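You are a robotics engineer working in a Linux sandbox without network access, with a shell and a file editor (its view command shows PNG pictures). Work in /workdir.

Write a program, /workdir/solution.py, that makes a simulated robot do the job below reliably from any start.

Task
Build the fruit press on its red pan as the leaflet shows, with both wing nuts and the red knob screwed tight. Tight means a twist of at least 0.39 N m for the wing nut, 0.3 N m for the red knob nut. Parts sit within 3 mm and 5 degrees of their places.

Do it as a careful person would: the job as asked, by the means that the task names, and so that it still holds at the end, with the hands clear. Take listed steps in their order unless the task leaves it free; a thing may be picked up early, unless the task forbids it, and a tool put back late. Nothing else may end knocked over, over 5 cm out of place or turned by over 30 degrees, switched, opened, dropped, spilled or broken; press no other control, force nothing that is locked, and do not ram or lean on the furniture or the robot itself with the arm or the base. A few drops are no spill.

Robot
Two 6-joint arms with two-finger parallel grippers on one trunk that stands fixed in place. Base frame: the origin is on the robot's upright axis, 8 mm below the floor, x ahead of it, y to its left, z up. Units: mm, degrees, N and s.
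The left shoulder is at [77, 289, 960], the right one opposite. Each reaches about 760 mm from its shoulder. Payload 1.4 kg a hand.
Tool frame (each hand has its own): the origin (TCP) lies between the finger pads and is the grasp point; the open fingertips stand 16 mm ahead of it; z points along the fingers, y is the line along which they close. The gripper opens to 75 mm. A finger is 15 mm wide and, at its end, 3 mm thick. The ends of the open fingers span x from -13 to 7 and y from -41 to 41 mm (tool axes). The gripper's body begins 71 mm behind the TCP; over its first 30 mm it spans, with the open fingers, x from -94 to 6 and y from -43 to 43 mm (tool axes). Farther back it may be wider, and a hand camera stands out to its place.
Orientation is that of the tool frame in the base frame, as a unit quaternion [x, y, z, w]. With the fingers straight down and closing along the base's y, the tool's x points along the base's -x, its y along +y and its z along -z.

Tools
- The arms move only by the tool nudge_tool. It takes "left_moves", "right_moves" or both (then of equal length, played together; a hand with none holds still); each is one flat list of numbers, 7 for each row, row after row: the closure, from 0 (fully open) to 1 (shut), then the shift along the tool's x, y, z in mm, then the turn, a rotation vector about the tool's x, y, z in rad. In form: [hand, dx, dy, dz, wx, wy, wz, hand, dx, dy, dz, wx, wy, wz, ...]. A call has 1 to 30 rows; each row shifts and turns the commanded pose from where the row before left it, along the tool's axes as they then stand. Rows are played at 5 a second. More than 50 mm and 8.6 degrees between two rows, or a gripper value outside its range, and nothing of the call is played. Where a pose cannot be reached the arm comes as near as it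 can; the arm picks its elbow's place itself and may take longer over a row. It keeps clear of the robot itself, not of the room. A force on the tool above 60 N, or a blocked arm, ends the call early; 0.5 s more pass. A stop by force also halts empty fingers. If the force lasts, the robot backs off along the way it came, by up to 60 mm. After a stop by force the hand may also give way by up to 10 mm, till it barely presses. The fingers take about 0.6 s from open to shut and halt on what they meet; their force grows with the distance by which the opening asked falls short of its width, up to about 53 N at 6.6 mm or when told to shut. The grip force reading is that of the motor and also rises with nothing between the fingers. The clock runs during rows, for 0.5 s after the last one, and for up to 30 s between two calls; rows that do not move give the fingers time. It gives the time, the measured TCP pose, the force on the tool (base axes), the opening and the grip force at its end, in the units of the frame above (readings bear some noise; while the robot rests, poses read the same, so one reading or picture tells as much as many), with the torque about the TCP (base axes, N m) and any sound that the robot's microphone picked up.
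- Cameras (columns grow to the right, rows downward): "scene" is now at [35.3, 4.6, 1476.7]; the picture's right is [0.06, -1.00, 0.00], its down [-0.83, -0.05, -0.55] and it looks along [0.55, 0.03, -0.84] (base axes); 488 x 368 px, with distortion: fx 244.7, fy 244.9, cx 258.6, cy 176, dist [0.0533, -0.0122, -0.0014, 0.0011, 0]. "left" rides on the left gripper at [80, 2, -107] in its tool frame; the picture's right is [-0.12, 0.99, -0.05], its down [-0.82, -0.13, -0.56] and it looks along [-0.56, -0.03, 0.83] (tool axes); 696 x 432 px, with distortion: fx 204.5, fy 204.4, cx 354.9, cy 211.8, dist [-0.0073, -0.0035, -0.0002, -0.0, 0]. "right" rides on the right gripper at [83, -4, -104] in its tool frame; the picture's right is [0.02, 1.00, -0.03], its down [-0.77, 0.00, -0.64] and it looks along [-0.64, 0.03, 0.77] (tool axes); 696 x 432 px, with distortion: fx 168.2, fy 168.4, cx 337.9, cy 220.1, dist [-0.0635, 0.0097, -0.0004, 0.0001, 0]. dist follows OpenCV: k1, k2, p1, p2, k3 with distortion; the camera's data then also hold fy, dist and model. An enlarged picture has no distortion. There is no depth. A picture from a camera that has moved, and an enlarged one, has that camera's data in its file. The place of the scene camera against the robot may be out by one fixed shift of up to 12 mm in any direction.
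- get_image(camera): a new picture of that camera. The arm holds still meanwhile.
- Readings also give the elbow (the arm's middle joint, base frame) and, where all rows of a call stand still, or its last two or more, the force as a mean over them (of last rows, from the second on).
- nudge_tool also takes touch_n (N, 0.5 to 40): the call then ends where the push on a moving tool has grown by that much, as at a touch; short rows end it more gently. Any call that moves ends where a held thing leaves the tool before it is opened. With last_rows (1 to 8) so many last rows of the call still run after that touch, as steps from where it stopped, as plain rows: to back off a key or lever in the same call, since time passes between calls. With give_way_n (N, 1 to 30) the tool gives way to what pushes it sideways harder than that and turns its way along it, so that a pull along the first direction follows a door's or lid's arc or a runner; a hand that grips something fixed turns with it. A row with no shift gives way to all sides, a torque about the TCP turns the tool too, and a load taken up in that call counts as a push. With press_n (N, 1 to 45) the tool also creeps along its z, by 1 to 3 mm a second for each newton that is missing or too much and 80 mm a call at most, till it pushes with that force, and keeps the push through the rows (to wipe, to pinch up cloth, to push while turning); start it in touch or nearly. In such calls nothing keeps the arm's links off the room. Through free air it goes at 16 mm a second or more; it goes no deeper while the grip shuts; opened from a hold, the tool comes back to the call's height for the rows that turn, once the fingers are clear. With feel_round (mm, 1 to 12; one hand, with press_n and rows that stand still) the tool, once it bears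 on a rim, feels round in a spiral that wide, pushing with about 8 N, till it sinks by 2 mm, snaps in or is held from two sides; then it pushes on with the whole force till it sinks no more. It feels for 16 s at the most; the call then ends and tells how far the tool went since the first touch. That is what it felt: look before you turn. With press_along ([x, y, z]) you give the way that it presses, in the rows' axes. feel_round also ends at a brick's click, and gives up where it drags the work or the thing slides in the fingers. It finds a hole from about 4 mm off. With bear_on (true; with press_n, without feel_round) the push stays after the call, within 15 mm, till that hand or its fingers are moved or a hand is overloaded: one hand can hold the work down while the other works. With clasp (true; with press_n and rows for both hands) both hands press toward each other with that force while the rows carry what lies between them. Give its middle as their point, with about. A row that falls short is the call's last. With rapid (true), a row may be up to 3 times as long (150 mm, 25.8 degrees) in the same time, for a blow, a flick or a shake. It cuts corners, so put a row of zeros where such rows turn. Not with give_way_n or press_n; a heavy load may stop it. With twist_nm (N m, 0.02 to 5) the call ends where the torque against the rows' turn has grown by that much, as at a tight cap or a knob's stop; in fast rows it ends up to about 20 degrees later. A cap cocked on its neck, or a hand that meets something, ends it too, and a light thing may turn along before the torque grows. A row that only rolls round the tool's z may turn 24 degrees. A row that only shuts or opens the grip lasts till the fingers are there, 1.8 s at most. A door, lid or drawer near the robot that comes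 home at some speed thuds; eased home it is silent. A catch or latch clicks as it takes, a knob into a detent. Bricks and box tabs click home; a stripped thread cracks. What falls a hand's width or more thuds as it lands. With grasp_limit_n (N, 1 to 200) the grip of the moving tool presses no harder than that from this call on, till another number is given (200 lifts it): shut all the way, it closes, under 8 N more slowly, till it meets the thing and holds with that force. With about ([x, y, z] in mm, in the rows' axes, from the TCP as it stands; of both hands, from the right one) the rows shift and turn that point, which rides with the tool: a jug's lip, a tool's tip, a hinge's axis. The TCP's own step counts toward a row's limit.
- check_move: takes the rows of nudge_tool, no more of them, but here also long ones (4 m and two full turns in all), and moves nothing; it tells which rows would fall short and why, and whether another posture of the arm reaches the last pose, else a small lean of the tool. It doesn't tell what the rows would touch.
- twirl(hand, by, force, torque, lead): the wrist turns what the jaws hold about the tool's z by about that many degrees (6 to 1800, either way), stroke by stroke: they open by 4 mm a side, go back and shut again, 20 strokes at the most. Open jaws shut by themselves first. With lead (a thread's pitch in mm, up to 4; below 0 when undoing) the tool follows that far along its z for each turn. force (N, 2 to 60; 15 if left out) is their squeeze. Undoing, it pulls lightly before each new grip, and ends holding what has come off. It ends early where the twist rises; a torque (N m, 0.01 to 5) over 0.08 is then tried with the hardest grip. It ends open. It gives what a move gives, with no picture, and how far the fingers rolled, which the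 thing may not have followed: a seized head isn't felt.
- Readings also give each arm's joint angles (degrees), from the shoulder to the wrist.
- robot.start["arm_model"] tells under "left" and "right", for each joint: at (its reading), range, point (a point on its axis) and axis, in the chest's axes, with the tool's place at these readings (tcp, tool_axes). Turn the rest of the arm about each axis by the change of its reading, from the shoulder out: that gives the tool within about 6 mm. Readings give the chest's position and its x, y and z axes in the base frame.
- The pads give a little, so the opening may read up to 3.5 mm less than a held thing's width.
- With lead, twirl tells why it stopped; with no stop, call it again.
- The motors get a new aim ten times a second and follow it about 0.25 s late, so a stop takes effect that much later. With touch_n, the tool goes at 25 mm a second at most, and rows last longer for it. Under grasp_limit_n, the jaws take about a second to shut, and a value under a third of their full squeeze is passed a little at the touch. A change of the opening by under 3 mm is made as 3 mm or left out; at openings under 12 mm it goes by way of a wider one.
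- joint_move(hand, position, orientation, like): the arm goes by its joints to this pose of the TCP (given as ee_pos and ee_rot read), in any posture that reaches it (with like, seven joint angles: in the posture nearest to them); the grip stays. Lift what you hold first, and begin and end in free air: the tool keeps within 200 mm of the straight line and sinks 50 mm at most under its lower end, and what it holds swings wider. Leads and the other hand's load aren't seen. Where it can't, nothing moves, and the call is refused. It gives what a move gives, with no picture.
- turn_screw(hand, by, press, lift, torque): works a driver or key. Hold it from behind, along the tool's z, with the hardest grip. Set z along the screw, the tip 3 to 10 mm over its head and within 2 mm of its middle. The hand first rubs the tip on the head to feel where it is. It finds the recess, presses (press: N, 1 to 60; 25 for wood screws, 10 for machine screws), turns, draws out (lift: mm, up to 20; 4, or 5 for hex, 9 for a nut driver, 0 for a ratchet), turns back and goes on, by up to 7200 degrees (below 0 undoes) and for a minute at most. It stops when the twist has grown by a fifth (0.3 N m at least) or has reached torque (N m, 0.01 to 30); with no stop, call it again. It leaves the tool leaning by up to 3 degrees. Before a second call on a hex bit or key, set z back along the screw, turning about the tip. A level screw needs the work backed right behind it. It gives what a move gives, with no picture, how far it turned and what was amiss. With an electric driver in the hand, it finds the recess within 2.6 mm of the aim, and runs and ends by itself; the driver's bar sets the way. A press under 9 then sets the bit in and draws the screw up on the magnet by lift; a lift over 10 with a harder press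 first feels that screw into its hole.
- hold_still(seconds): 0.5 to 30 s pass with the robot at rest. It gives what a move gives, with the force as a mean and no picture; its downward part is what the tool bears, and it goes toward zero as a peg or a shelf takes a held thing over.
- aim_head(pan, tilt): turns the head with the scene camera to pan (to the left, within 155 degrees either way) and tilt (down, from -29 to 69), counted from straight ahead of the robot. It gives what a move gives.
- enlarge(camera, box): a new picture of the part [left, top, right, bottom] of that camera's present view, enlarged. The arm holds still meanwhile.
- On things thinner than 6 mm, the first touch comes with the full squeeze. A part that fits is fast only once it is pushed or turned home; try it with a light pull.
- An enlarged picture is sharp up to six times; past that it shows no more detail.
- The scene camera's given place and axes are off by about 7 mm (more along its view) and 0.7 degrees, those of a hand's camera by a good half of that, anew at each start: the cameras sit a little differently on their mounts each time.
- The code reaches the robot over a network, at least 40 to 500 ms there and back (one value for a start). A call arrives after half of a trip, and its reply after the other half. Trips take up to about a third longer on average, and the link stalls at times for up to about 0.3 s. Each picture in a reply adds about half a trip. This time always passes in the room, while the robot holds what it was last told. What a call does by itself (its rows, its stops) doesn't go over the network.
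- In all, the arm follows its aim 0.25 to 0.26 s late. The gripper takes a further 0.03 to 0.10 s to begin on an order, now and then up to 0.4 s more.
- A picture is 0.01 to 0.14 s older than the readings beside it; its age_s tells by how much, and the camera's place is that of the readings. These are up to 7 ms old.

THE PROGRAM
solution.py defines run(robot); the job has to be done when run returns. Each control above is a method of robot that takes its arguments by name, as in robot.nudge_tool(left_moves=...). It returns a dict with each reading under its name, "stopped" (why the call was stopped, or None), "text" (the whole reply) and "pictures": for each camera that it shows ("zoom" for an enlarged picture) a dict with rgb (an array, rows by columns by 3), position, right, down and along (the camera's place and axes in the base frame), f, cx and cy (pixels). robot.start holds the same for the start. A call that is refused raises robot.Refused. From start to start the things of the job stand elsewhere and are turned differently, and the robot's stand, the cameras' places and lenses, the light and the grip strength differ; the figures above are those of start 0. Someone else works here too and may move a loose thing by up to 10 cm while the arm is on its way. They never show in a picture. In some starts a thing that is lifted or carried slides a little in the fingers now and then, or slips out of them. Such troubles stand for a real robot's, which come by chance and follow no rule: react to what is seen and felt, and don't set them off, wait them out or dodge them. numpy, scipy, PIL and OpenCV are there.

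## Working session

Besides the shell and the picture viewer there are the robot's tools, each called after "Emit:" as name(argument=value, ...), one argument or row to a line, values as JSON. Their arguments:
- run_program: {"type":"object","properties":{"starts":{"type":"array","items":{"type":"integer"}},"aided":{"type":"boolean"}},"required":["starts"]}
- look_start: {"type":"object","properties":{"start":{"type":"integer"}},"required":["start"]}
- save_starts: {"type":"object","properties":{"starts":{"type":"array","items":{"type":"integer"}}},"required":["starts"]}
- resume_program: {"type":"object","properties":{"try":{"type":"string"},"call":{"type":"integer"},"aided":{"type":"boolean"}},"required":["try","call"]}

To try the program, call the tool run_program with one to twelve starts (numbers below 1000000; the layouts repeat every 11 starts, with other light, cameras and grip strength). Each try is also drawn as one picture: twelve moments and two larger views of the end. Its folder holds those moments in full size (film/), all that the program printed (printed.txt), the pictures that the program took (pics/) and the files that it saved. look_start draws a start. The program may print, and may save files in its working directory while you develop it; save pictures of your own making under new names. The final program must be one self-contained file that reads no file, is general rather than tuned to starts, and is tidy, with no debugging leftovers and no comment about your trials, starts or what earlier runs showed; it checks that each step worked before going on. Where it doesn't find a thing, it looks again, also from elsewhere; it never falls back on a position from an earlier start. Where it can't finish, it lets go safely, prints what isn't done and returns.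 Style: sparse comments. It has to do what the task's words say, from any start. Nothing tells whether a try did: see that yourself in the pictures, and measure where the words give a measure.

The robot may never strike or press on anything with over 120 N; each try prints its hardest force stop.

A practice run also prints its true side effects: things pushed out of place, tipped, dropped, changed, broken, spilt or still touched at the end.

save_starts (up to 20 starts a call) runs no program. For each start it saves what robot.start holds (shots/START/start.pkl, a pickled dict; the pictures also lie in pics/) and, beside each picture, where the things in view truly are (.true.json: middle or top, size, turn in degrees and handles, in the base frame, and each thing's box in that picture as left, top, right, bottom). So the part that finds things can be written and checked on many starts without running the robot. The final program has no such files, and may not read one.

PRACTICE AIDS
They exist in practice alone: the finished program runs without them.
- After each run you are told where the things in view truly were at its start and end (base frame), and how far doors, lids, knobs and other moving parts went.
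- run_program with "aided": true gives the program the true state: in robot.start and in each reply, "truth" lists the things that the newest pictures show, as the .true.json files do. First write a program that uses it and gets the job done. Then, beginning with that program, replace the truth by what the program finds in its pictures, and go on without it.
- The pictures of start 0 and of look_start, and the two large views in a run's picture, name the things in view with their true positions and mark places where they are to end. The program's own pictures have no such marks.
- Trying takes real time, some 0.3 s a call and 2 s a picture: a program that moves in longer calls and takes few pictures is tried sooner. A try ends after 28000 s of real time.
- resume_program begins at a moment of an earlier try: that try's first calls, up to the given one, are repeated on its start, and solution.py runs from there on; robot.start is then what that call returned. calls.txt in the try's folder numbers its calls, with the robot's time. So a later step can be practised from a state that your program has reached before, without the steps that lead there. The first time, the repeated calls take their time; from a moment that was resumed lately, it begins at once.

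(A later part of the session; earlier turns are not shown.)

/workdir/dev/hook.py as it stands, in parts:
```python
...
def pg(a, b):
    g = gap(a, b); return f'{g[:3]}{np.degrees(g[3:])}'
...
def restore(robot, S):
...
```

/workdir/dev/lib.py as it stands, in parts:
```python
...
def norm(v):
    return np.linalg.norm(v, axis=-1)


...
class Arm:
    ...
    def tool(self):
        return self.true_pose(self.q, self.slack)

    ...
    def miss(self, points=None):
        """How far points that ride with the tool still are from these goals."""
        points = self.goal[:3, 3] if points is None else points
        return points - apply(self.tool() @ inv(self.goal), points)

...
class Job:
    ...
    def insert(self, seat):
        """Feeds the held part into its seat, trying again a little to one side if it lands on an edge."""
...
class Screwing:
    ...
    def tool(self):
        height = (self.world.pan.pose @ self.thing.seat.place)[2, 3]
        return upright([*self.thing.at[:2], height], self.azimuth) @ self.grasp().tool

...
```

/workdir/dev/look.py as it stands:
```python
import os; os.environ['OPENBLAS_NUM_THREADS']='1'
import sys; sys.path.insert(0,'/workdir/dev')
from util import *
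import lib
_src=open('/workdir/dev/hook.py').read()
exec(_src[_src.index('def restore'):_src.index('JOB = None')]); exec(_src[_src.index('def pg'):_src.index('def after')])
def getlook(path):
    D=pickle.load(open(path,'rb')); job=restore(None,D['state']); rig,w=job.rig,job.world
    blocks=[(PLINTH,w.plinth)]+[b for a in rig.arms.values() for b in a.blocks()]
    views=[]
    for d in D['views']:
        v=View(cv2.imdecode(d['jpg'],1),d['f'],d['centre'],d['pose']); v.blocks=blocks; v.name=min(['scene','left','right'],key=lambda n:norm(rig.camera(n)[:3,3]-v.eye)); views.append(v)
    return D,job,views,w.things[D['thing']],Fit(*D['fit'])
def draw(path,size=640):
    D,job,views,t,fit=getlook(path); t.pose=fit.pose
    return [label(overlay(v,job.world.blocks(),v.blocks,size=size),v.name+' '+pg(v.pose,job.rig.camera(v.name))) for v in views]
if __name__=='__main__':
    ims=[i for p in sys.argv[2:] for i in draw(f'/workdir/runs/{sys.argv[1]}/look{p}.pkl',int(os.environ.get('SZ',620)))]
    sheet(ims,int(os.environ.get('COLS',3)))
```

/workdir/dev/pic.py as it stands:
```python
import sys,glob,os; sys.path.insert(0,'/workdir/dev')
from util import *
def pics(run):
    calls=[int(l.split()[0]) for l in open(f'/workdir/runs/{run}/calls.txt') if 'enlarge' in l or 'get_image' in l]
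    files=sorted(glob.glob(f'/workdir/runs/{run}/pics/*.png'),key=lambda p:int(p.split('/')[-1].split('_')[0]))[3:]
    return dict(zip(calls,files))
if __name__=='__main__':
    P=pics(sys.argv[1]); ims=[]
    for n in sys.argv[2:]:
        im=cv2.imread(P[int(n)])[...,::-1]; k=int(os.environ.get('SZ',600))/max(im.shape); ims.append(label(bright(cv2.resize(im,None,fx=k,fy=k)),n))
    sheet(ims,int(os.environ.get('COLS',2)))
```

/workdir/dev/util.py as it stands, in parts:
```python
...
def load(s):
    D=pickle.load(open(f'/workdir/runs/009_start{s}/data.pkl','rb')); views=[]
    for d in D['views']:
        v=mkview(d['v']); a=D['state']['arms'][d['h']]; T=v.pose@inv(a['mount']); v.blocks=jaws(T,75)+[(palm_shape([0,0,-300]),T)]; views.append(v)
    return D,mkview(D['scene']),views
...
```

View /workdir/tmp/a.png

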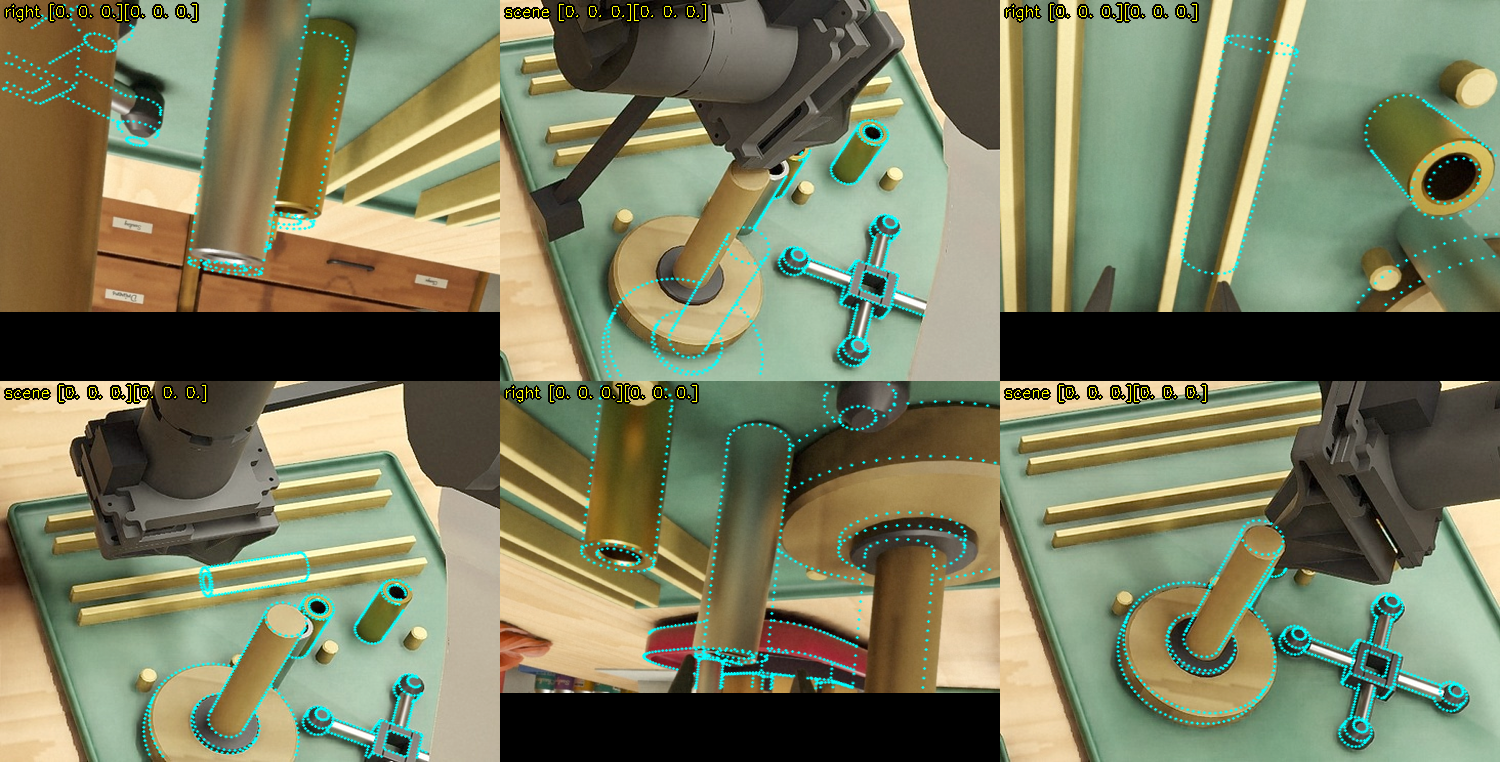

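```bash
cd /workdir && cat src/survey.py; COLS=4 SZ=400 python3 dev/look.py 037_start27 535_stand 463_stand 510_seek 508_seek 2>&1 | tail -1;  COLS=4 SZ=450 python3 dev/look.py 037_start27 535_stand 463_stand
```

```text
COUNTS = {"ring": 1, "hoop": 1, "plate": 1, "beam": 1, "handle": 1, "knob": 1, "nut": 2, "stave": 8,
          "long sleeve": 2, "short sleeve": 2}
ALIKE = [["ring", "hoop"], ["plate"], ["beam"], ["handle"], ["knob"], ["nut"], ["stave"], ["long sleeve", "short sleeve"]]
BENCH = np.array([[150, -640], [870, 620]])
LEVEL, ASKEW = [8, 8, 2, 0.004, 0.004, 0.3], [5, 5, 2, 0.05, 0.05, 0.2]
PLINTH = Shape(10)
PLINTH.solid(oblong(-300, 0, -425, 425, -60), oblong(-300, 0, -425, 425, 0))
PLINTH.solid(*[polygon(56, z, 12, (-100, -300)) for z in (0, 70)])
PLINTH.solid(*[polygon(56, z, 12, (-100, 300)) for z in (0, 70)])
PLINTH.lines(*[np.array([[0, y, 0], [0, y, -60]]) for y in (-400, 400)])


def turns(kind, step, lying=False):
    """Yaws that tell a part's attitudes apart."""
    count = 1 + (kind in REVERSIBLE) if lying else SYMMETRY.get(kind)
    return np.arange(0, 2 * np.pi / count - 1e-6, np.radians(step)) if count else [0.0]


def best_views(views, point, radius, number):
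    """The views that show the place around the point best, from different sides."""
    probes = point + np.vstack([polygon(radius, 15, 8), polygon(radius / 2, 40, 4)])
    worth = []
    for view in views:
        uv, depth = view.project(probes)
        seen = view.inside(uv) & (depth > 30)
        for other, at in view.blocks:
            if seen.any():
                seen &= ~other.hides(apply(inv(at), probes), apply(inv(at), view.eye), 0)
        worth.append(seen.mean() ** 2 * min(1.5, view.f / np.linalg.norm(view.eye - point)))
    worth, ways, chosen = np.array(worth), unit([view.eye - point for view in views]), []
    while len(chosen) < number and worth.max() > 0.06:
        k = worth.argmax()
        chosen.append(views[k])
        worth *= np.clip(np.linalg.norm(ways - ways[k], axis=1) / 0.5, 0, 1)
    return chosen


def tones(rgb):
    return cv2.GaussianBlur(np.log(rgb.astype(np.float32) + 20), (0, 0), 1.5)


def roughness(picture):
    return np.hypot(*[norm(slope) for slope in np.gradient(picture, axis=(0, 1))])


class Thing:
    def __init__(self, kind, shape, place):
        self.kind, self.shape, self.pose = kind, shape, place
        self.home, self.seat = place, None

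    @property
    def at(self):
        return self.pose[:3, 3]

    def corners(self):
        return apply(self.pose, self.shape.corners)

    def around(self, margin):
        """Points that enclose the part with a margin."""
        return np.vstack([self.corners() + margin * way for way in [*np.eye(3), *-np.eye(3)]])

    def variants(self, count):
        """Its pose, and if that would show, the same turned by count small steps either way."""
        if self.kind not in SYMMETRY and not tipped(self.pose):
            return self.pose[None]
        middle = self.corners().mean(axis=0)
        step = 2 / norm((self.corners() - middle)[:, :2]).max()
        return upright(middle, step * np.arange(-count, count + 1)) @ pose(-middle) @ self.pose


class World:
    """The parts, and the table that they stand on."""

    def __init__(self):
        self.things, self.shapes, self.size, self.table = [], dict(SHAPES), 1.0, 742.0
        self.clutter, self.flats, self.plinth = np.zeros((0, 3)), np.zeros((0, 3)), pose([154, 0, 857])
        self.clearings, self.letdowns, self.backdrop = np.zeros((0, 3)), [], None

    @property
    def pan(self):
        return self.things[0]

    def of(self, kind):
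        return [thing for thing in self.things if thing.kind == kind]

    def missing(self, kind):
        return COUNTS[kind] - len(self.of(kind))

    def doubt(self, kind, place):
        """How often a part of this kind has given trouble at this place."""
        middle = self.shapes[kind].corners.mean(axis=0)
        return sum(kind == other and norm(apply(place, middle) - apply(at, middle)) < 8 for other, at in self.letdowns)

    def blocks(self, *but):
        return [(thing.shape, thing.pose) for thing in self.things if thing not in but]

    def built(self):
        return [thing for thing in self.things if thing is self.pan or thing.seat]

    def loose(self):
        return [thing for thing in self.things[1:] if not thing.seat]

    def press(self):
        """The pan and what has been put on it, as one shape in the pan's frame."""
        shape = Shape()
        for thing in self.built():
            shape.add(thing.shape, inv(self.pan.pose) @ thing.pose)
        return shape

    def proud(self, thing, seat):
        """How much higher a part sits in its seat than those that are already on the press do in theirs."""
        def rise(part, place):
            return np.mean(part.corners()[:, 2] - apply(self.pan.pose @ place, part.shape.corners)[:, 2])

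        return rise(thing, seat.place) - np.median([0.7] + [rise(other, other.seat.place) for other in self.built()[1:]])

    def move_press(self, place):
        change = place @ inv(self.pan.pose)
        for thing in self.built():
            thing.pose = change @ thing.pose

    def resize(self, size):
        self.size = size
        self.shapes = {kind: shape.scaled(size) for kind, shape in SHAPES.items()}
        for thing in self.things:
            thing.shape = self.shapes[thing.kind]

    def rest(self, kind):
        """Heights above the table at which a part may stand."""
        return {"pan": [PAN_FLOOR * self.size], "beam": [12.2 * self.size]}.get(kind, [TRAY, 0.0])

    def possible(self, kind, place, scene):
        """Whether a part can be at the place: not inside another, nor where the scene shows only the bare room."""
        shape = self.shapes[kind]
        if any(np.mean(thing.shape.distance(apply(inv(thing.pose) @ place, shape.core)) < 1) > 0.05
               for thing in self.things if norm(thing.at - place[:3, 3]) < 250):
            return False
        if scene.fresh is None:
            return True
        points, _, share = visible(shape, place, scene, self.blocks())
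        u, v = scene.project(points)[0].astype(int).T
        return share < 0.25 or scene.fresh[v, u].mean() > 0.65

    def attitudes(self, kind):
        """The ways in which a part may stand or lie on a flat top."""
        corners, ways = self.shapes[kind].corners, [np.eye(4)]
        for tip, spin in np.radians(TIPPED.get(kind, [])):
            turn = rot_x(tip) @ rot_z(spin)
            ways.append(pose(-np.r_[turn[:2] @ corners.mean(axis=0), (corners @ turn[2]).min()], turn))
        return ways

    def proposals(self, kind, views, area, heights, number, attitude=np.eye(4)):
        """Likely places of a part within the area, the best first."""
        shape, found = self.shapes[kind], []
        radius = norm(apply(attitude, shape.corners)[:, :2]).max()
        cell = 4.0 if kind == "pan" else 3.0 if radius > 80 else 2.0
        counts = np.ceil((area[1] - area[0]) / (90 * cell)).astype(int)
        tile = (area[1] - area[0]) / counts
        for index in np.ndindex(*counts):
            middle = np.r_[area[0] + tile * (np.array(index) + 0.5), self.table]
            own = best_views(views, middle, 0.4 * tile.max(), 2 if radius > 40 else 4)
            places = [upright(middle + UP * z, yaw) @ attitude for z in heights
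                      for yaw in turns(kind, min(12, np.degrees(1.8 * cell / radius)), tipped(attitude))]
            if own:
                scores = scan(shape, places, own, cell, int(tile.max() / 2 / cell) + 2, most=60)
                found += peaks(scores, places, cell, number)
        free = (place for _, place in sorted(found, key=lambda f: -f[0]) if self.possible(kind, place, views[0]))
        return list(itertools.islice(free, number))

    def pin_down(self, kind, place, views):
        """Fits a part that stands or lies near the place."""
        thing, lying = Thing(kind, self.shapes[kind], place), tipped(place)
        middle, low = thing.corners()[:, :2].mean(axis=0), thing.corners()[:, 2].min()
        blocks = [block for block in self.blocks() if norm(block[1][:3, 3] - thing.at) < 250]
        views = best_views(views, np.r_[middle, low], 0.6 * norm(thing.corners()[:, :2] - middle).max(), 6)
        if not views:
            return Fit(place, 0.0, 0.0, 1.0)
        heights = np.arange(0, 22, TRAY) if lying else self.rest(kind)
        places = np.vstack([raised(thing.variants(2), self.table + z - low) for z in heights])
        start = peaks(scan(thing.shape, places, views[:4], 1.3, 6, blocks=blocks), places, 1.3, 1)[0][1]
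        return refine(thing.shape, start, views, ASKEW if lying else LEVEL, blocks, (3, 2, 1.2, 0.7)[not lying:])

    def find(self, kinds, views, area, least, spare=5, lying=False):
        """Adds the missing parts of these kinds, as far as the views show them."""
        worth = lambda found: merit(found[1]) - 0.05 * self.doubt(found[0], found[1].pose)
        fits = [(kind, self.pin_down(kind, place, views)) for kind in kinds if self.missing(kind)
                for attitude in self.attitudes(kind)[:None if lying else 1]
                for place in self.proposals(kind, views, area, [np.mean(self.rest(kind))],
                                            2 * self.missing(kind) + spare, attitude)]
        still_open = lambda found: self.missing(found[0]) and self.possible(found[0], found[1].pose, views[0])
        while fits := list(filter(still_open, fits)):
            kind, best = max(fits, key=worth)
            if worth((kind, best)) < least:
                return
            thing = Thing(kind, self.shapes[kind], best.pose)
            self.things.append(thing)
            fits = [(kind, self.pin_down(kind, fit.pose, views) if norm(fit.pose[:3, 3] - thing.at) < 70 else fit)
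                    for kind, fit in filter(still_open, fits)]

    def find_plinth(self, views):
        """The front edge of the robot's own stand, which may overhang the table."""
        axes = np.eye(3)[::2]
        place = peaks(scan(PLINTH, [self.plinth], views, 3, 7, axes), [self.plinth], 3, 1, axes)[0][1]
        self.plinth = refine(PLINTH, place, views, [5, 0.01, 5, 0.01, 0.0001, 0.01], widths=(3, 2)).pose

    def find_pan(self, scene, views):
        """The pan gives the table's height and the size of all parts."""
        rough = likeliest(SHAPES["pan"], self.proposals("pan", [scene], BENCH, [5, 17, 35], 3), [scene],
                          [10, 10, 30, 0.01, 0.01, 0.2], (), widths=(6, 4, 2.5, 1.5)).pose
        own = best_views(views, rough[:3, 3], 70, 10)
        trials = [(size, pose(scene.eye + size * (rough[:3, 3] - scene.eye), rough[:3, :3])) for size in np.arange(0.89, 1.13, 0.005)]
        size, place = max(trials, key=lambda t: scan(SHAPES["pan"].scaled(t[0]), [t[1]], own, 3.0).item())
        for heights in range(-24, 25, 6), [0]:
            fit = likeliest(SHAPES["pan"].scaled(size), raised(place, heights), own, [5, 5, 5, 0.02, 0.02, 0.05, 0.02], (),
                            widths=(3, 2, 1.2, 0.7))
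            size, place = size * fit.size, fit.pose
        if fit.quality < 0.3:
            raise Trouble("the pan is not in sight")
        self.resize(size)
        self.things.append(Thing("pan", self.shapes["pan"], place))
        self.table = place[2, 3] - PAN_FLOOR * size

    def level(self, views):
        """Refits what has been found, and gives the change of frame that makes the table level."""
        rows, wanted, weights, sizes = [], [], [], []
        for thing in self.things:
            radius = np.abs(thing.shape.corners).max()
            own = best_views(views, thing.at, 0.6 * radius, 10)
            fit = refine(thing.shape, thing.pose, own, [3, 3, 5, 0.02, 0.02, 0.05, 0.01], self.blocks(thing), (2, 1.2, 0.7))
            thing.pose = fit.pose
            if radius > 90:
                sizes.append(fit.size)
            normal = fit.pose[:3, 2]
            rows += [[1, *(thing.at[:2] - [450, 0])], [0, 1, 0], [0, 0, 1]]
            wanted += [thing.at[2] - self.rest(thing.kind)[0], -normal[0], -normal[1]]
            weights += [1 / 0.6, radius / 0.6, radius / 0.6]
        rows, wanted, weights = np.array(rows), np.array(wanted), np.array(weights)
        trust = weights
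        for _ in range(8):
            plane = np.linalg.lstsq(rows * trust[:, None], wanted * trust, rcond=None)[0]
            trust = weights / np.hypot(1, weights * (rows @ plane - wanted))
        self.resize(self.size * np.median(sizes))
        self.table = plane[0]
        pivot = pose([450, 0, plane[0]])
        change = nudged(pivot, np.array([0, 0, 0, -plane[2], plane[1], 0])) @ inv(pivot)
        for thing in self.things:
            thing.pose = upright(apply(change, thing.at), yaw_of(change @ thing.pose))
        for view in views:
            view.rebase(change)
        self.clutter, self.plinth = apply(change, self.clutter), change @ self.plinth
        return change

    def remember(self, scene):
        """Keeps a picture of the room with the parts left out."""
        parts = np.zeros(scene.valid.shape, np.uint8)
        for thing in self.things:
            for solid in thing.shape.solids:
                cv2.fillConvexPoly(parts, cv2.convexHull(np.int32(scene.project(apply(thing.pose, solid.corners))[0])), 1)
        self.backdrop = tones(scene.rgb), parts > 0

    def changes(self, scene):
        """Where the scene shows anything but the bare room."""
        room, unknown = self.backdrop
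        change = roughness(tones(scene.rgb) - room)
        return ndimage.binary_dilation((change > max(0.012, 3.5 * np.median(change)) + 0.15 * roughness(room)) | unknown,
                                       iterations=4)

    def tidy(self):
        """Keeps those points of the clutter that belong to something else that stands on the table."""
        points = self.clutter[(self.clutter[:, 2] > self.table + 16) & (self.clutter[:, 0] > 250)]
        for thing in self.things:
            points = points[thing.shape.distance(apply(inv(thing.pose), points)) > 20]
        self.clutter = points[(norm(points[:, None] - points) < 45).sum(axis=1) >= 4]

    def find_flats(self, scene):
        """Bare patches of table or tray among the parts, and the wider ones that the large parts will leave."""
        grid = np.moveaxis(np.mgrid[BENCH[0, 0]:BENCH[1, 0], BENCH[0, 1]:BENCH[1, 1]], 0, -1)
        uv = scene.project(np.dstack([grid, np.full(grid.shape[:2], self.table + 2)]))[0]
        plan = cv2.remap(scene.rgb, uv.astype(np.float32), None, cv2.INTER_LINEAR)
        rough = roughness(plan := tones(plan)) > 0.045
        among = np.zeros(rough.shape, np.uint8)
        outline = cv2.convexHull(np.int32([thing.at[1::-1] - BENCH[0, ::-1] for thing in self.things]))
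        cv2.fillConvexPoly(among, outline, 1)
        cv2.fillConvexPoly(among, cv2.convexHull(np.int32(self.pan.corners()[:, 1::-1] - BENCH[0, ::-1])), 0)
        flat = (ndimage.distance_transform_edt(scene.inside(uv) & ~rough) > 21) & (among > 0) & (grid % 6 == 0).all(axis=2)
        green = plan[..., 1] - plan[..., 0]
        tray = green[tuple(np.int32(self.of("hoop")[0].at[:2] - BENCH[0]))]
        on_tray = green[flat] > (tray + np.percentile(green[flat], 20)) / 2
        self.flats = np.c_[grid[flat], self.table + TRAY * on_tray]
        self.clearings = np.array([self.of(kind)[0].at for kind in ("ring", "hoop", "plate")])
FileNotFoundError: [Errno 2] No such file or directory: '/workdir/runs/037_start27/look510_seek.pkl'
```

View /workdir/tmp/a.png

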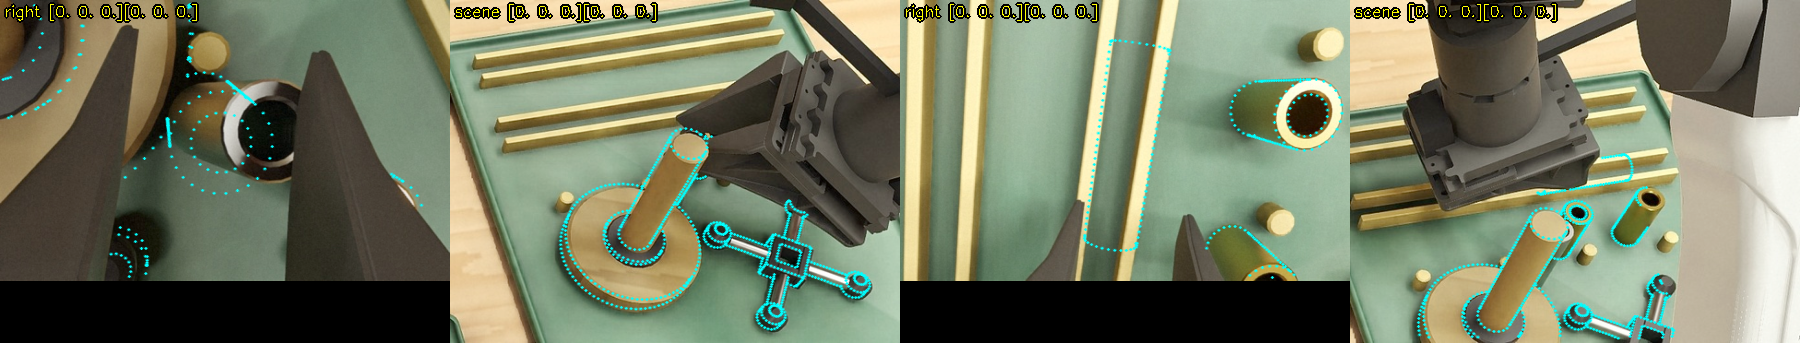

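```bash
cd /workdir && cat > tmp/d9.py <<'EOF'
import sys,glob; sys.path.insert(0,'dev')
from look import *
def info(p):
    d=pickle.load(open(p,'rb')); S=d['state']
    if not S.get('last'): return None
    job=restore(None,S); a=job.last.arm
    if norm(a.tool()[:3,3]-job.last.thing.at)>220: return None
    return a
for n in (386,413,463,514,535):
    a=info(f'runs/037_start27/look{n}_stand.pkl'); print(n,'miss',pg(a.goal,a.tool()),'tool-frame',a.miss()@a.tool()[:3,:3],'F',a.force,'bias',np.degrees(a.bias))
R=[]
for p in glob.glob('runs/03[67]_start*/look*_stand.pkl'):
    a=info(p)
    if a and '037_start27' not in p: R.append([*a.miss(),norm(a.force)])
R=np.array(R); print(len(R)); print(np.percentile(R,[0,2,10,50,90,98,100],axis=0))
EOF
python3 tmp/d9.py; grep " 392 " runs/037_start27/log.txt | head -1
```

```text
386 miss [ -2.2  10.8 -26.2][ 5.1 -0.7 -1.1] tool-frame [28.3 -1.9  1.2] F [-0.1  1.  13.5] bias [ 0.   0.1  0.  -0.2 -0.3  0.3]
413 miss [-15.6 -10.8   2.5][-4.6  5.4  0.4] tool-frame [12.3 14.4 -3.2] F [ 0.  -0.5  0.8] bias [0. 0. 0. 0. 0. 0.]
463 miss [ 3.6 -3.5  5.4][-0.9 -0.8 -0.2] tool-frame [ 5.  -3.8 -4. ] F [ 0.7  0.2 -0.2] bias [ 0.2  0.7  0.2  4.   5.1 -0.4]
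514 miss [ 0.2 -4.3  9.4][-1.3  0.7 -0.5] tool-frame [-4.7 -2.8 -8.8] F [ 1.3 -0.9  1.9] bias [ 0.5 -0.  -0.7  4.5  6.2  0.1]
535 miss [-3.4 -9.5 10.2][-3.   0.9 -0.4] tool-frame [ -2.3   3.1 -13.8] F [-0.4  0.6  3.5] bias [ 0.5 -0.  -0.7  4.5  6.2  0.1]
165
[[-18.1 -13.5 -16.1   0.1]
 [-13.1  -4.1 -12.8   0.2]
 [ -4.9  -1.   -6.6   0.5]
 [ -1.    0.6  -1.7   1. ]
 [  1.    3.8   0.7   2.2]
 [  2.2   5.8   3.    3.7]
 [  6.6  11.4   5.5   4.9]]
 392   691   959   !! nudge_tool stopped in row 2 (right hand): the force on the tool passed its limit at 68 N (the readings are from after the stop); the commanded pose is now the measured one ['stopped in row 2 (right hand): the force on the tool passed its limit at 68 N (the readings are from after the stop); the commanded pose is now the measured one']
```

```bash
cd /workdir && for f in runs/03[1-7]_start*/log.txt; do grep -h -A28 "MOVE knob" $f | grep "in_hand\|aimed\|sink\|SEATED\|SHAKEN" | cut -c19-75 | tr -s ' ' | head -12 | awk '{printf "%s |", $0} /SEATED/{exit}' | sed 's/in_hand q[0-9.]* s[0-9.]* \[\([^]]*\)\][^|]*/ih[\1]/g'; echo; done | grep . | cut -c1-420; cat >> tmp/d9.py <<'EOF'
for p in glob.glob('runs/03[67]_start*/look*_stand.pkl'):
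    a=info(p)
    if a and '037_start27' not in p and norm(a.miss())>10: print(p[5:],pg(a.goal,a.tool()),a.goal[:3,3],np.degrees(a.wish-a.q),np.degrees(a.bias))
EOF
python3 tmp/d9.py | tail -n +14
```

```text
 ih[-0.6 -1.5 0.7]| aimed [ 0.1 -0.7 1.3] [-0.4 0. -0.8] | sink 5.0 [ 0.7 0.8 -3. ] [ 0.8 -0.3 1.2] 29.0 | sink 5.0 [ 0.6 0.8 -2.9] [0.8 0.4 0.9] 29.0 | SEATED knob q0.54 s2.9 [-0.5 -0.1 5.8][-0.2 -0.3 0. ] |
 ih[1.6 0.5 0.6]| aimed [ 0.9 -1.2 0.1] [0.8 0. 0.2] | sink 5.0 [-0.2 -0.7 0.4] [2.3 1.2 0.5] 29.2 | sink 5.0 [-0.2 -0.7 0.4] [ 1.3 0.4 -0.7] 29.2 | SEATED knob q0.54 s2.4 [0.1 0.2 5.5][-0.9 0.2 -0. ] |
 ih[-0. -1.1 -0.1]| aimed [-0. -0.5 -0.2] [ 0.4 -0.1 1.2] | sink 5.0 [ 0.1 -0.5 -3.9] [-0.2 -0.7 0.2] 28.3 | sink 5.0 [ 0.1 -0.5 -3.9] [ 0.2 -0.2 0.2] 28.3 | SEATED knob q0.66 s3.0 [0.2 0.4 5.3][-0. -0.8 0. ] |
 ih[ 0.3 -1. -0.1]| ih[ 0. -1.5 0.1]| aimed [0.7 0.4 0.9] [ 1. -0.8 0.1] | sink 5.0 [-1.4 1. -4.6] [ 0.4 -0.2 0.5] 28.5 | sink 5.0 [-1.4 1. -4.7] [0.1 0.3 0.5] 28.5 | SEATED knob q0.58 s2.9 [-0.5 -0.1 7. ][ 0.3 0.4 -0. ] |
 ih[-0. -0.4 0.6]| aimed [ 0.5 -0.4 -1.6] [0.6 1. 0.2] | sink 5.0 [ 0.1 0.1 -2.7] [-0.8 0.2 1.5] 30.2 | sink 5.0 [ 0. 0.1 -2.6] [-0.3 0.1 -0.1] 30.2 | SEATED knob q0.54 s2.0 [ 0.2 -0.2 8.8][-0.7 0.5 -0. ] |
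 ih[0.3 0.8 2.3]| aimed [ 0.8 -0.2 1.7] [2. 0.1 0.2] | sink 5.0 [-0.3 0.1 -1.1] [2.3 0.6 1.7] 30.4 | sink 5.0 [-0.3 0.2 -1.1] [2.2 0. 1.5] 30.4 | SEATED knob q0.56 s2.9 [-0.4 0. 6.8][ 0.1 0.1 -0. ] |
 ih[-0.3 0.4 1. ]| ih[-0.3 0.5 0.9]| aimed [ 0.3 -0.3 0. ] [ 0.3 -0.1 -0.5] | sink 5.0 [-0.1 -1.3 -0.3] [ 1.4 0.2 -0.1] 28.8 | sink 5.0 [-0.1 -1.3 -0.1] [ 0.5 0.7 -0.4] 28.8 | SEATED knob q0.60 s2.0 [ 0.4 -0.3 5.8][-1.3 0.5 0. ] |
 ih[ 0.4 -0.8 1.7]| aimed [-0.6 0.1 -0.4] [ 4.1 -2.6 1.8] | sink 5.0 [-3.2 2.2 -4.5] [ 0.1 -0.1 0. ] 30.6 | sink 5.0 [-2.6 2.8 -4.5] [ 0.8 -1.2 1.8] 30.6 | SEATED knob q0.19 s2.1 [ 0.1 -0.6 22.2][ 0.3 -5.9 -0. ] |
 ih[-0.1 -0.4 2.4]| ih[-0. -0.4 2.3]| aimed [ 0.1 0.2 -1.7] [ 1.1 -0.2 0.6] | sink 5.0 [ 0.2 0.3 -4.9] [ 0.7 -0.2 0.5] 29.1 | sink 5.0 [ 0.2 0.3 -4.9] [ 1.5 -0.5 0.8] 29.1 | SEATED knob q0.60 s2.9 [ 0.1 -0.1 7.6][ 0.2 -0.4 -0. ] |
 ih[ 0.4 -0.8 0.8]| aimed [-0.1 -0.8 2.4] [-3.3 1.2 -1.7] | SHAKEN | sink 5.0 [-1.6 0.2 -5. ] [-0.1 -0.7 0.7] 30.2 | sink 19.8 [ 0.5 -0.5 1.7] [-0.5 0.3 -1. ] 30.2 | ih[-0.3 0.3 -0.7]| aimed [0.1 0.6 0.3] [ 0.5 -0.4 -0.3] | sink 5.0 [ 0.1 0.9 -4.6] [-0.5 -0.4 0.6] 30.2 | sink 5.0 [ 0.1 0.9 -4.6] [ 1.3 -0.7 2.1] 30.2 | SEATED knob q0.59 s2.8 [-0.9 0.7 5.7][-0.1 0.1 -0. ] |
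036_start26/look531_stand.pkl [-16.2  -4.3  -6.6][-0.7  2.9 -0.4] [ 248.2 -156.3  799.1] [ 0.3  0.3  1.9  0.4 -0.6  0.9] [ 0.1 -0.5 -1.8 -0.8  0.8  0.4]
037_start28/look612_stand.pkl [ -4.5 -10.9  -5.6][-2.8  0.8 -0.1] [ 227.4 -207.4  806.2] [-0.4  1.   0.6  0.6  2.  -0.6] [ 0.1 -1.3 -1.1  0.2 -2.2  0.5]
037_start28/look590_stand.pkl [  3.6 -13.5 -11.5][-3.2 -0.7 -0.3] [200.2 -24.7 807.1] [-0.6  1.5  0.9  0.1  2.3 -0.4] [ 0.1 -1.3 -1.1  0.2 -2.2  0.5]
036_start23/look102_stand.pkl [-5.2 -0.2 -8.9][ 0.4  2.  -0.2] [ 486.1 -379.9  862.8] [-0.2  0.5  0.1  1.4 -0.1  0.2] [ 0.  -0.4 -0.3 -1.2 -0.1 -0.2]
036_start23/look545_stand.pkl [-5.1 -8.2 -6. ][-1.8  1.5  0.1] [180.5 -54.  799.2] [-0.3  1.1  0.6  0.7 -0.3 -0.3] [ 0.  -1.  -0.4 -1.2  0.4 -0. ]
037_start30/look97_stand.pkl [ -5.2   5.9 -13.7][ 2.   2.1 -0. ] [ 500.9 -103.3  874.2] [ 0.1  1.  -0.1  2.1  0.3 -0.2] [ 0.  -1.  -0.4 -1.7 -0.4  0.4]
037_start30/look554_stand.pkl [ -3.6   5.4 -11.5][1.3 1.3 0.2] [ 474.  -194.6  820.7] [ 0.2  0.3  0.9  0.5  0.1 -0.2] [ 0.  -0.7  0.2 -1.1  0.3  0.5]
037_start30/look654_stand.pkl [-18.1  11.4  -7.9][ 2.3  5.  -0.3] [300.8 194.3 803.1] [0.5 1.7 0.4 3.4 0.5 0.7] [ 0.1 -1.5 -0.6 -3.4 -0.5  0.3]
037_start29/look750_stand.pkl [-9.   3.4 -6.2][0.3 0.3 0.1] [302.  208.5 799.9] [ 0.1 -0.4  2.4 -1.6 -0.2 -0. ] [ 0.   1.  -3.1  1.9  0.   0.7]
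037_start29/look97_stand.pkl [ -3.2   5.  -16.1][ 1.9  1.8 -0.2] [ 474.  -236.3  868.1] [ 0.2  0.8  0.2  1.6  0.5 -0.1] [ 0.  -0.5 -0.5 -1.5 -0.4  0.4]
037_start29/look561_stand.pkl [-3.4  4.9 -9.7][ 1.   1.1 -0.2] [ 507.  -108.9  818.5] [0.2 0.4 0.9 0.3 0.2 0.3] [-0.2 -0.3 -0.9 -0.2 -0.1  0.4]
036_start25/look531_stand.pkl [-5.1  5.7 -8.4][1.  0.5 0.1] [ 431.3 -130.7  805.8] [-0.1 -0.2  2.  -0.6 -0.3 -0.2] [ 0.1 -0.1 -1.  -0.3  0.5  0.4]
036_start25/look114_stand.pkl [-10.6   6.9  -8.3][1.6 2.6 0.1] [402.  -48.8 856.6] [ 0.   0.2  0.9  1.8  0.4 -0.3] [ 0.1 -0.6 -0.6 -1.8 -0.4  0.5]
036_start25/look653_stand.pkl [-16.6   8.7 -13.3][ 2.1  4.8 -0.8] [324.9  36.  782.7] [ 0.2  1.8 -0.3  4.3  1.   0.9] [ 0.1 -1.4 -0.4 -3.2 -1.   0.4]
036_start22/look90_stand.pkl [ -5.4   4.  -15.9][ 2.   1.9 -0.7] [ 483.9 -145.7  869.8] [ 0.1  1.3 -0.4  1.9  0.6  0.5] [ 0.1 -1.  -0.1 -1.3 -0.6 -0.3]
036_start22/look600_stand.pkl [-14.1   4.7  -9.1][ 1.   4.  -0.6] [299.2 139.2 797.9] [ 0.4  1.3 -0.2  3.7  0.7  0.9] [ 0.1 -1.1 -0.3 -2.5 -0.3  0.1]
036_start22/look541_stand.pkl [ -2.1   3.6 -11.4][ 1.3  1.1 -0.2] [ 454.4 -256.4  817. ] [ 0.2  1.1 -0.7  1.3  0.3  0.1] [ 0.1 -1.1  0.5 -1.1  0.3  0.3]
```

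```bash
cd /workdir && awk '$1>=266 && $1<=330' runs/037_start29/log.txt | grep -v "anchor\|standing" | cut -c1-200; echo; awk '$1>=275 && $1<=325' runs/037_start30/log.txt | grep -v "standing" | cut -c1-160; cat src/fit.py
```

```text
 266   489   706 STATE 266 
 269   489   710   ASKEW []
 269   489   710 MOVE stave [ 675.7 -312.2  745.3] right direct cost 6.9 tilt 45 w 32.0 short 2.4
 277   504   720     descended [0.7 0.8 0. ][ 0.2 -0.1 -0.1] [-0.5  0.5  0.3]
 278   506   722     gripped 30.9 [-1.1  0.7  0.4] [-0.3 -0.2 -0.4]
 279   508   724   !! nudge_tool stopped in row 6 (right hand): the held thing left the tool; the commanded pose is now the measured one ['stopped in row 6 (right hand): the held thing left the tool; 
 279   508   724 TROUBLE the stave is not in the fingers as it should be ['<lambda>', 'finish', 'fill', 'insert', 'travel', 'check']
 279   508   724 STATE 279 to recover
 295   514   739   SEEK [[ 669.3 -249.7  814.5]]
 297   514   757   FOUND stave [ 619.3 -418.5  762.9] up -0.01 least 0.42 q0.70 s2.0
 297   514   757 STATE 297 recovered
 297   514   762 MOVE stave [ 749.2 -287.7  745. ] right STAGE cost 2.1 tilt 60 w 32.0 short 0.0
 304   551   782     descended [ 0.4  1.3 -0.6][ 0.2  0.1 -0.2] [-0.4 -0.3 -0.1]
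 305   552   783     gripped 31.2 [-0.8  0.9  0.2] [-1.3 -0.4  0.7]
 309   558   793     in_hand q0.57 s2.7 [-2.1 -0.5  3.2][-0.  -0.5 -0.1]
 310   561   796     aimed [ 0.3 -0.2  0.3] [ 0.3 -0.6  0.2]
 311   563   798     sink -2.5 [-0.3 -0.3 -2.5] [0.4 0.3 1. ] 31.2
 313   566   801 MOVE stave [438.   36.  745.4] left direct cost 0.4 tilt 30 w 11.1 short 0.0
 322   583   813     descended [0.4 0.3 2.3][-0.1 -0.1 -0.1] [ 0.3  0.3 -0.1]
 323   585   815     gripped 10.5 [-0.2  0.8  2.1] [ 0.2  0.  -0.2]
 327   590   824     in_hand q0.77 s2.3 [0.1 0.4 0.6][-0.1  0.  -0. ]
 330   597   830     aimed [ 0.1 -0.4  0.5] [ 0.3 -0.3  0. ]

 277   588   815     anchor q0.49 s1.7 [ 0.8  0.7 -0.6][ 0.  -0.   0.4]
 277   588   815     in_hand q0.72 s1.5 [-0.1 -1.1 -0.1][ 0.5 -0.1 -0.1]
 281   599   824     aimed [-0.9  1.8  2.3] [0.7 1.1 0.1]
 282   601   827     sink 3.9 [-1.1  1.5  0.3] [2.3 2.1 0. ] 32.3
 283   603   829     sink -1.5 [-1.5  1.6 -1.4] [-0.8  1.1  0.5] 32.3
 288   606   838 TROUBLE the press is not where it was ['finish', 'fill', 'seated', 'anchor']
 288   606   838 STATE 288 to recover
 304   615   857     PRESS MOVED [577.6 116.3 764.6] 95.8
 304   615   857     anchor q0.62 s2.6 [ 0.  0. -0.][ 0. -0.  0.]
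 304   615   859 STATE 304 recovered
 304   615   865 MOVE stave [523.3 111.4 768.1] left direct cost 12.4 tilt 30 w 11.5 short 0.0
 312   648   881     descended [ 0.2 -0.3  1.8][-0.  -0.3 -0.2] [-0.3  0.5 -0.2]
 313   650   883     gripped 10.9 [-0.  -0.2  2.9] [0.9 0.4 1.9]
 317   652   890     anchor q0.65 s1.8 [-0.3 -0.2  0.4][ 0.  0. -0.]
 317   652   891     in_hand q0.70 s2.4 [-0.3 -0.2  0.4][0.1 0.2 0.1]
 321   663   899     aimed [-0.4  0.2 -0.6] [0.4 0.5 0.3]
 322   666   902     sink 3.9 [ 0.3 -0.1  1.3] [-0.5 -0.3 -0.1] 10.8
 323   667   905     sink -1.5 [-0.  -0.  -1.1] [-0.2 -0.2  2.2] 10.6


EDGE = 7.0
BINS = 12


def contrast(gx, gy, nx, ny):
    across, along = gx * nx + gy * ny, gy * nx - gx * ny
    return np.maximum(np.sqrt((across ** 2).sum(axis=-1)) - np.sqrt((along ** 2).sum(axis=-1)), 0)


class Edges:
    """The edges of a view, shrunk by half octaves."""

    def __init__(self, view, level):
        shrink = 2 ** (-level / 2)
        rgb = cv2.GaussianBlur(view.rgb, (0, 0), 0.4 / shrink) if level else view.rgb
        size = tuple(int(n * shrink) for n in rgb.shape[1::-1])
        rgb = cv2.warpAffine(rgb, np.eye(2, 3) * shrink, size)
        valid = cv2.warpAffine(view.valid.astype(np.uint8), np.eye(2, 3) * shrink, size, flags=cv2.INTER_NEAREST)
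        self.view = View(rgb, view.f * shrink, view.centre * shrink, view.pose, valid > 0)
        tone = cv2.GaussianBlur(np.sqrt(rgb.astype(np.float32) + 6) * 22, (0, 0), 0.8)
        self.slopes = [cv2.Scharr(tone, -1, dx, 1 - dx, scale=0.06) for dx in (1, 0)]
        if view.fresh is not None:
            self.slopes *= cv2.warpAffine(np.float32(view.fresh), np.eye(2, 3) * shrink, size)[..., None]

    @staticmethod
    def of(view, point, per_mm):
        """The edges at a scale that shows the point with no more than about per_mm pixels a millimetre."""
        level = int(np.clip(round(2 * np.log2(view.f / max(view.project(point)[1], 30) / per_mm)), 0, 8))
        if level not in view.cache:
            view.cache[level] = Edges(view, level)
        view.cache[level].view.pose = view.pose
        return view.cache[level]

    def normals(self, points, tangents):
        uv = self.view.project(points)[0]
        way = self.view.project(points + 0.1 * tangents)[0] - uv
        return uv, unit(way[:, ::-1] * [1, -1] + 1e-9)

    def nearest(self, uv, normal, width):
        """Offset along each normal to the likeliest edge within about width pixels, and how clear that edge is."""
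        offsets = np.arange(-int(4.4 * width) - 2, int(4.4 * width) + 3) / 2
        spots = uv[:, None] + offsets[:, None] * normal[:, None]
        side = (normal[:, ::-1] * [1.2, -1.2])[:, None]
        gx, gy = [sum(cv2.remap(g, (spots + k * side).astype(np.float32), None, cv2.INTER_LINEAR) for k in (-1, 0, 1)) / 3
                  for g in self.slopes]
        size = contrast(gx, gy, normal[:, 0, None, None], normal[:, 1, None, None])
        size = ndimage.convolve1d(size, [0.25, 0.5, 0.25], axis=1)
        before, here, after = size[:, :-2], size[:, 1:-1], size[:, 2:]
        peak = (here > before) & (here >= after)
        places = offsets[1:-1] + peak * (before - after) / np.minimum(before + after - 2 * here, -1e-6) / 4
        clear = peak * here ** 2 / (here ** 2 + EDGE ** 2)
        best = np.arange(len(uv)), (clear * here ** 0.3 * np.exp(-0.5 * (places / width) ** 2)).argmax(axis=1)
        return places[best], clear[best]

    def evidence(self):
        """For each direction, how much more of an edge lies at each pixel than around it."""
        gx, gy = self.slopes
        xx, xy, yy = [cv2.GaussianBlur((a * b).sum(axis=2), (0, 0), 0.7) for a, b in ((gx, gx), (gx, gy), (gy, gy))]
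        angle, size = np.arctan2(2 * xy, xx - yy) / 2, np.hypot(2 * xy, xx - yy)
        v, u = np.indices(size.shape, np.float32)
        clear = size / (size + EDGE ** 2) * ndimage.binary_erosion(self.view.valid, iterations=3)
        for k in (-1, 1):
            clear *= size >= cv2.remap(size, u + k * np.cos(angle), v + k * np.sin(angle), cv2.INTER_LINEAR)
        maps = []
        for k in range(BINS):
            own = (clear * np.clip(1.7 - np.abs(wrap(angle - k * np.pi / BINS, np.pi)) * BINS / np.pi, 0, 1)).astype(np.float32)
            near = np.minimum(3 * cv2.GaussianBlur(own, (0, 0), 1.2), 1)
            maps.append(np.uint8(120 * (near - cv2.blur(near, (17, 17)) + 1) + 0.5))
        return maps


def visible(shape, place, view, blocks=()):
    """The points and directions of the shape's lines that the view shows, and their share of those facing it."""
    eye = apply(inv(place), view.eye)
    points, tangents = shape.outline(eye)
    facing = ~shape.hides(points, eye, -0.35)
    points, tangents = apply(place, points[facing]), tangents[facing] @ place[:3, :3].T
    uv, depth = view.project(points)
    seen = view.inside(uv, 4) & (depth > 25)
    for other, at in [*view.blocks, *blocks]:
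        if seen.any():
            back = inv(at)
            seen[seen] = ~other.hides(apply(back, points[seen]), apply(back, view.eye), -0.2)
    return points[seen], tangents[seen], seen.mean() if len(seen) else 0.0


def scan(shape, places, views, cell, count=0, axes=np.eye(3)[:2], blocks=(), most=80):
    """How well the shape's lines meet edges, for each place shifted by up to count cells along both axes."""
    size = 2 * count + 1
    total = np.zeros((len(places), size, size), np.float32)
    for view in views:
        edges = Edges.of(view, places[0][:3, 3], 1.7 / cell)
        small = edges.view
        lens = np.array([[small.f, 0, small.centre[0]], [0, small.f, small.centre[1]], [0, 0, 1]]) @ view.pose[:3, :3].T
        warp = np.c_[lens @ axes.T * cell, np.zeros(3)]
        for sheet, place in zip(total, places):
            points, tangents, share = visible(shape, place, view, blocks)
            pick = np.unique(np.linspace(0, len(points) - 1, min(len(points), most)).astype(int))
            normal = edges.normals(points[pick], tangents[pick])[1]
            bins = np.round(np.arctan2(normal[:, 1], normal[:, 0]) * BINS / np.pi).astype(int) % BINS
            votes = np.zeros((size, size), np.float32)
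            for corner, k in zip((points[pick] - view.eye - count * cell * axes.sum(axis=0)) @ lens.T, bins):
                warp[:, 2] = corner
                votes += cv2.warpPerspective(edges.evidence[k], warp, (size, size), borderValue=120,
                                             flags=cv2.INTER_LINEAR | cv2.WARP_INVERSE_MAP)
            if len(pick):
                sheet += (votes / len(pick) / 120 - 1) * share
    return total / len(views)


def peaks(scores, places, cell, number, axes=np.eye(3)[:2]):
    """The best separate maxima of a scan, as scores and places."""
    best, count = scores.max(axis=0), scores.shape[1] // 2
    rows, columns = np.nonzero(best == ndimage.maximum_filter(best, 5))
    order = np.argsort(-best[rows, columns])[:number]
    return [(best[j, i], nudged(places[scores[:, j, i].argmax()], np.r_[(np.array([i, j]) - count) * cell @ axes, 0, 0, 0]))
            for j, i in zip(rows[order], columns[order])]


def hunches(shape, places, views, cell, count, number, blocks, axes=np.eye(3)[:2]):
    """Starting places for fits, from a scan around the given ones."""
    scores = scan(shape, places, views, cell, count, axes, blocks, 110)
    scores -= 0.003 * np.hypot(*np.mgrid[-count:count + 1, -count:count + 1])
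    return [place for _, place in peaks(scores, places, cell, number, axes)]


class Fit(NamedTuple):
    pose: np.ndarray
    quality: float
    seen: float
    size: float


def refine(shape, place, views, spread, blocks=(), widths=(2, 1.2, 0.7, 0.4), frame=None, prior=None):
    """Fits the shape's lines to the views' edges. Spread is how far the place may stray from the prior,
    as shifts and turns in the frame's axes; a seventh number lets the size change too."""
    prior = place if prior is None else prior
    frame = pose(place[:3, 3]) if frame is None else frame
    firm = np.r_[spread, 1e-6][:7] ** -2.0
    to_frame = np.kron(np.eye(2), frame[:3, :3].T)
    size, quality, seen = 1.0, 0.0, 0.0
    for width in widths:
        sights = []
        for view in views:
            points, tangents, share = visible(shape, place, view, blocks)
            depth = view.project(points)[1]
            bands = np.log(depth.max(initial=1) / depth) // 0.5
            for band in np.unique(bands) if len(points) >= 8 else ():
                some = bands == band
                sights.append((Edges.of(view, points[some].mean(axis=0), 2.5 / width), apply(inv(place), points[some]),
                               tangents[some] @ place[:3, :3], share * some.mean(), min(1, 150 / len(points))))
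        for _ in range(3):
            stray = np.r_[to_frame @ gap(place @ inv(prior) @ frame, frame), size - 1]
            lhs, rhs, marks = np.diag(firm), -firm * stray, []
            for edges, points, tangents, share, worth in sights:
                points, view = apply(place, points * size), edges.view
                uv, normal = edges.normals(points, tangents @ place[:3, :3].T)
                per_mm = view.f / view.project(points)[1]
                reach = max(1.2, width * np.median(per_mm))
                offset, clear = edges.nearest(uv, normal, reach)
                push = np.c_[normal, -((uv - view.centre) * normal).sum(axis=1) / view.f] @ view.pose[:3, :3].T * per_mm[:, None]
                slope = np.c_[np.c_[push, np.cross(points - frame[:3, 3], push)] @ to_frame.T,
                              ((points - place[:3, 3]) * push).sum(axis=1)]
                weight = worth * clear / (offset ** 2 + (0.6 * reach) ** 2)
                lhs += slope.T @ (slope * weight[:, None])
                rhs += slope.T @ (weight * offset)
                marks.append([share * np.mean(clear * np.exp(-0.5 * (offset / max(0.8, 0.5 * reach)) ** 2)), share])
            step = np.linalg.solve(lhs, rhs)
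            place = frame @ nudged(np.eye(4), step[:6]) @ inv(frame) @ place
            size += step[6]
            if marks:
                quality, seen = np.sum(marks, axis=0)
                quality /= seen
    return Fit(place, quality, seen, size)


def merit(fit):
    return fit.quality * fit.seen / (fit.seen + 0.5)


def likeliest(shape, starts, views, spread, blocks, **options):
    """The best of the fits from several places, with a little favour for the first."""
    fits = [refine(shape, start, views, spread, blocks, **options) for start in starts]
    return max(fits, key=lambda fit: merit(fit) + 0.015 * (fit is fits[0]))
```

```bash
cd /workdir && python3 dev/pic.py 037_start30 286 287 288; awk '$1>=262 && $1<=288' runs/037_start30/log.txt | cut -c1-160;  grep -h anchor runs/03[4-7]_start*/log.txt | awk '{print substr($5,2)}' | sort -n | head -12 | tr '\n' ' '; grep -A16 "MOVE stave \[ 619" runs/037_start29/log.txt | cut -c1-150
```

```text
 262   564   784 STATE 262 
 265   564   788     anchor q0.58 s3.0 [ 0.5  0.5 -0.8][ 0.  -0.   0.4]
 265   564   789   ASKEW []
 265   564   789 MOVE stave [ 667.8 -206.9  746.7] right direct cost 2.3 tilt 45 w 33.1 short 0.0
 269   573   797     standing q0.75 s1.8 [-0.  -0.2  0.5][-0.2  0.1 -0.3]
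 272   580   801     descended [0.6 0.5 0.1][ 0.1  0.1 -0. ] [-0.1 -0.6  0.1]
 273   582   803     gripped 32.3 [0.8 0.  0.2] [-1.6  0.1  0.1]
 277   588   815     anchor q0.49 s1.7 [ 0.8  0.7 -0.6][ 0.  -0.   0.4]
 277   588   815     in_hand q0.72 s1.5 [-0.1 -1.1 -0.1][ 0.5 -0.1 -0.1]
 281   599   824     aimed [-0.9  1.8  2.3] [0.7 1.1 0.1]
 282   601   827     sink 3.9 [-1.1  1.5  0.3] [2.3 2.1 0. ] 32.3
 283   603   829     sink -1.5 [-1.5  1.6 -1.4] [-0.8  1.1  0.5] 32.3
 288   606   838 TROUBLE the press is not where it was ['finish', 'fill', 'seated', 'anchor']
 288   606   838 STATE 288 to recover
he he 0.39 0.39 0.40 0.40 0.41 0.42 0.43 0.43 0.43 0.43  388   692   941 MOVE stave [ 619.3 -418.5  762.9] right STAGE cost 9.8 tilt 68 w 11.1 short 0.0
 393   709   951     standing q0.68 s1.9 [ 1.1 -1.4 -2.1][0.6 0.6 0.6]
 397   717   955     descended [-0.8  0.6 -1.8][-0.1  0.3 -0.1] [-0.9 -0.2 -0.5]
 398   718   957     gripped 10.5 [-1.   0.9 -1.1] [-1.   0.6  0. ]
 402   724   966     in_hand q0.77 s1.6 [ 2.7 -0.3 -2.2][ 0.5 -0.2  0.2]
 403   727   968     aimed [0.6 0.2 0.5] [-0.4  0.5  0.4]
 404   729   971     sink -2.5 [-0.1 -0.1 -1.8] [-0.6 -0.2  0. ] 10.5
 406   732   973 MOVE stave [438.   36.  745.4] left direct cost 0.9 tilt 23 w 11.1 short 0.0
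 412   744   982     standing q0.75 s1.0 [-1.1  1.4  1.3][0.1 0.1 0.4]
 415   750   986     descended [0.7 0.3 0.7][-0.  -0.2 -0. ] [ 1.1  0.4 -0.5]
 416   751   988     gripped 10.5 [-0.1  0.8  0.7] [0.9 0.  1.4]
 420   756   997     anchor q0.68 s1.9 [-0.6  0.  -0.2][ 0.  -0.   0.2]
 420   756   998     in_hand q0.81 s1.9 [-1.  -0.7  1.8][ 0.1 -0.2  0.1]
 424   765  1007     aimed [0.9 0.9 0.6] [-0.6  0.2  0.4]
 425   768  1010     sink 3.5 [0.4 1.1 1. ] [-0.8  0.7  1.3] 10.5
 426   769  1012     sink -1.5 [ 0.6  1.  -2.1] [ 0.  -0.6  4.4] 10.5
 431   772  1019     anchor q0.67 s1.9 [-0.6 -0.3 -0.3][ 0.  -0.   0.1]
```

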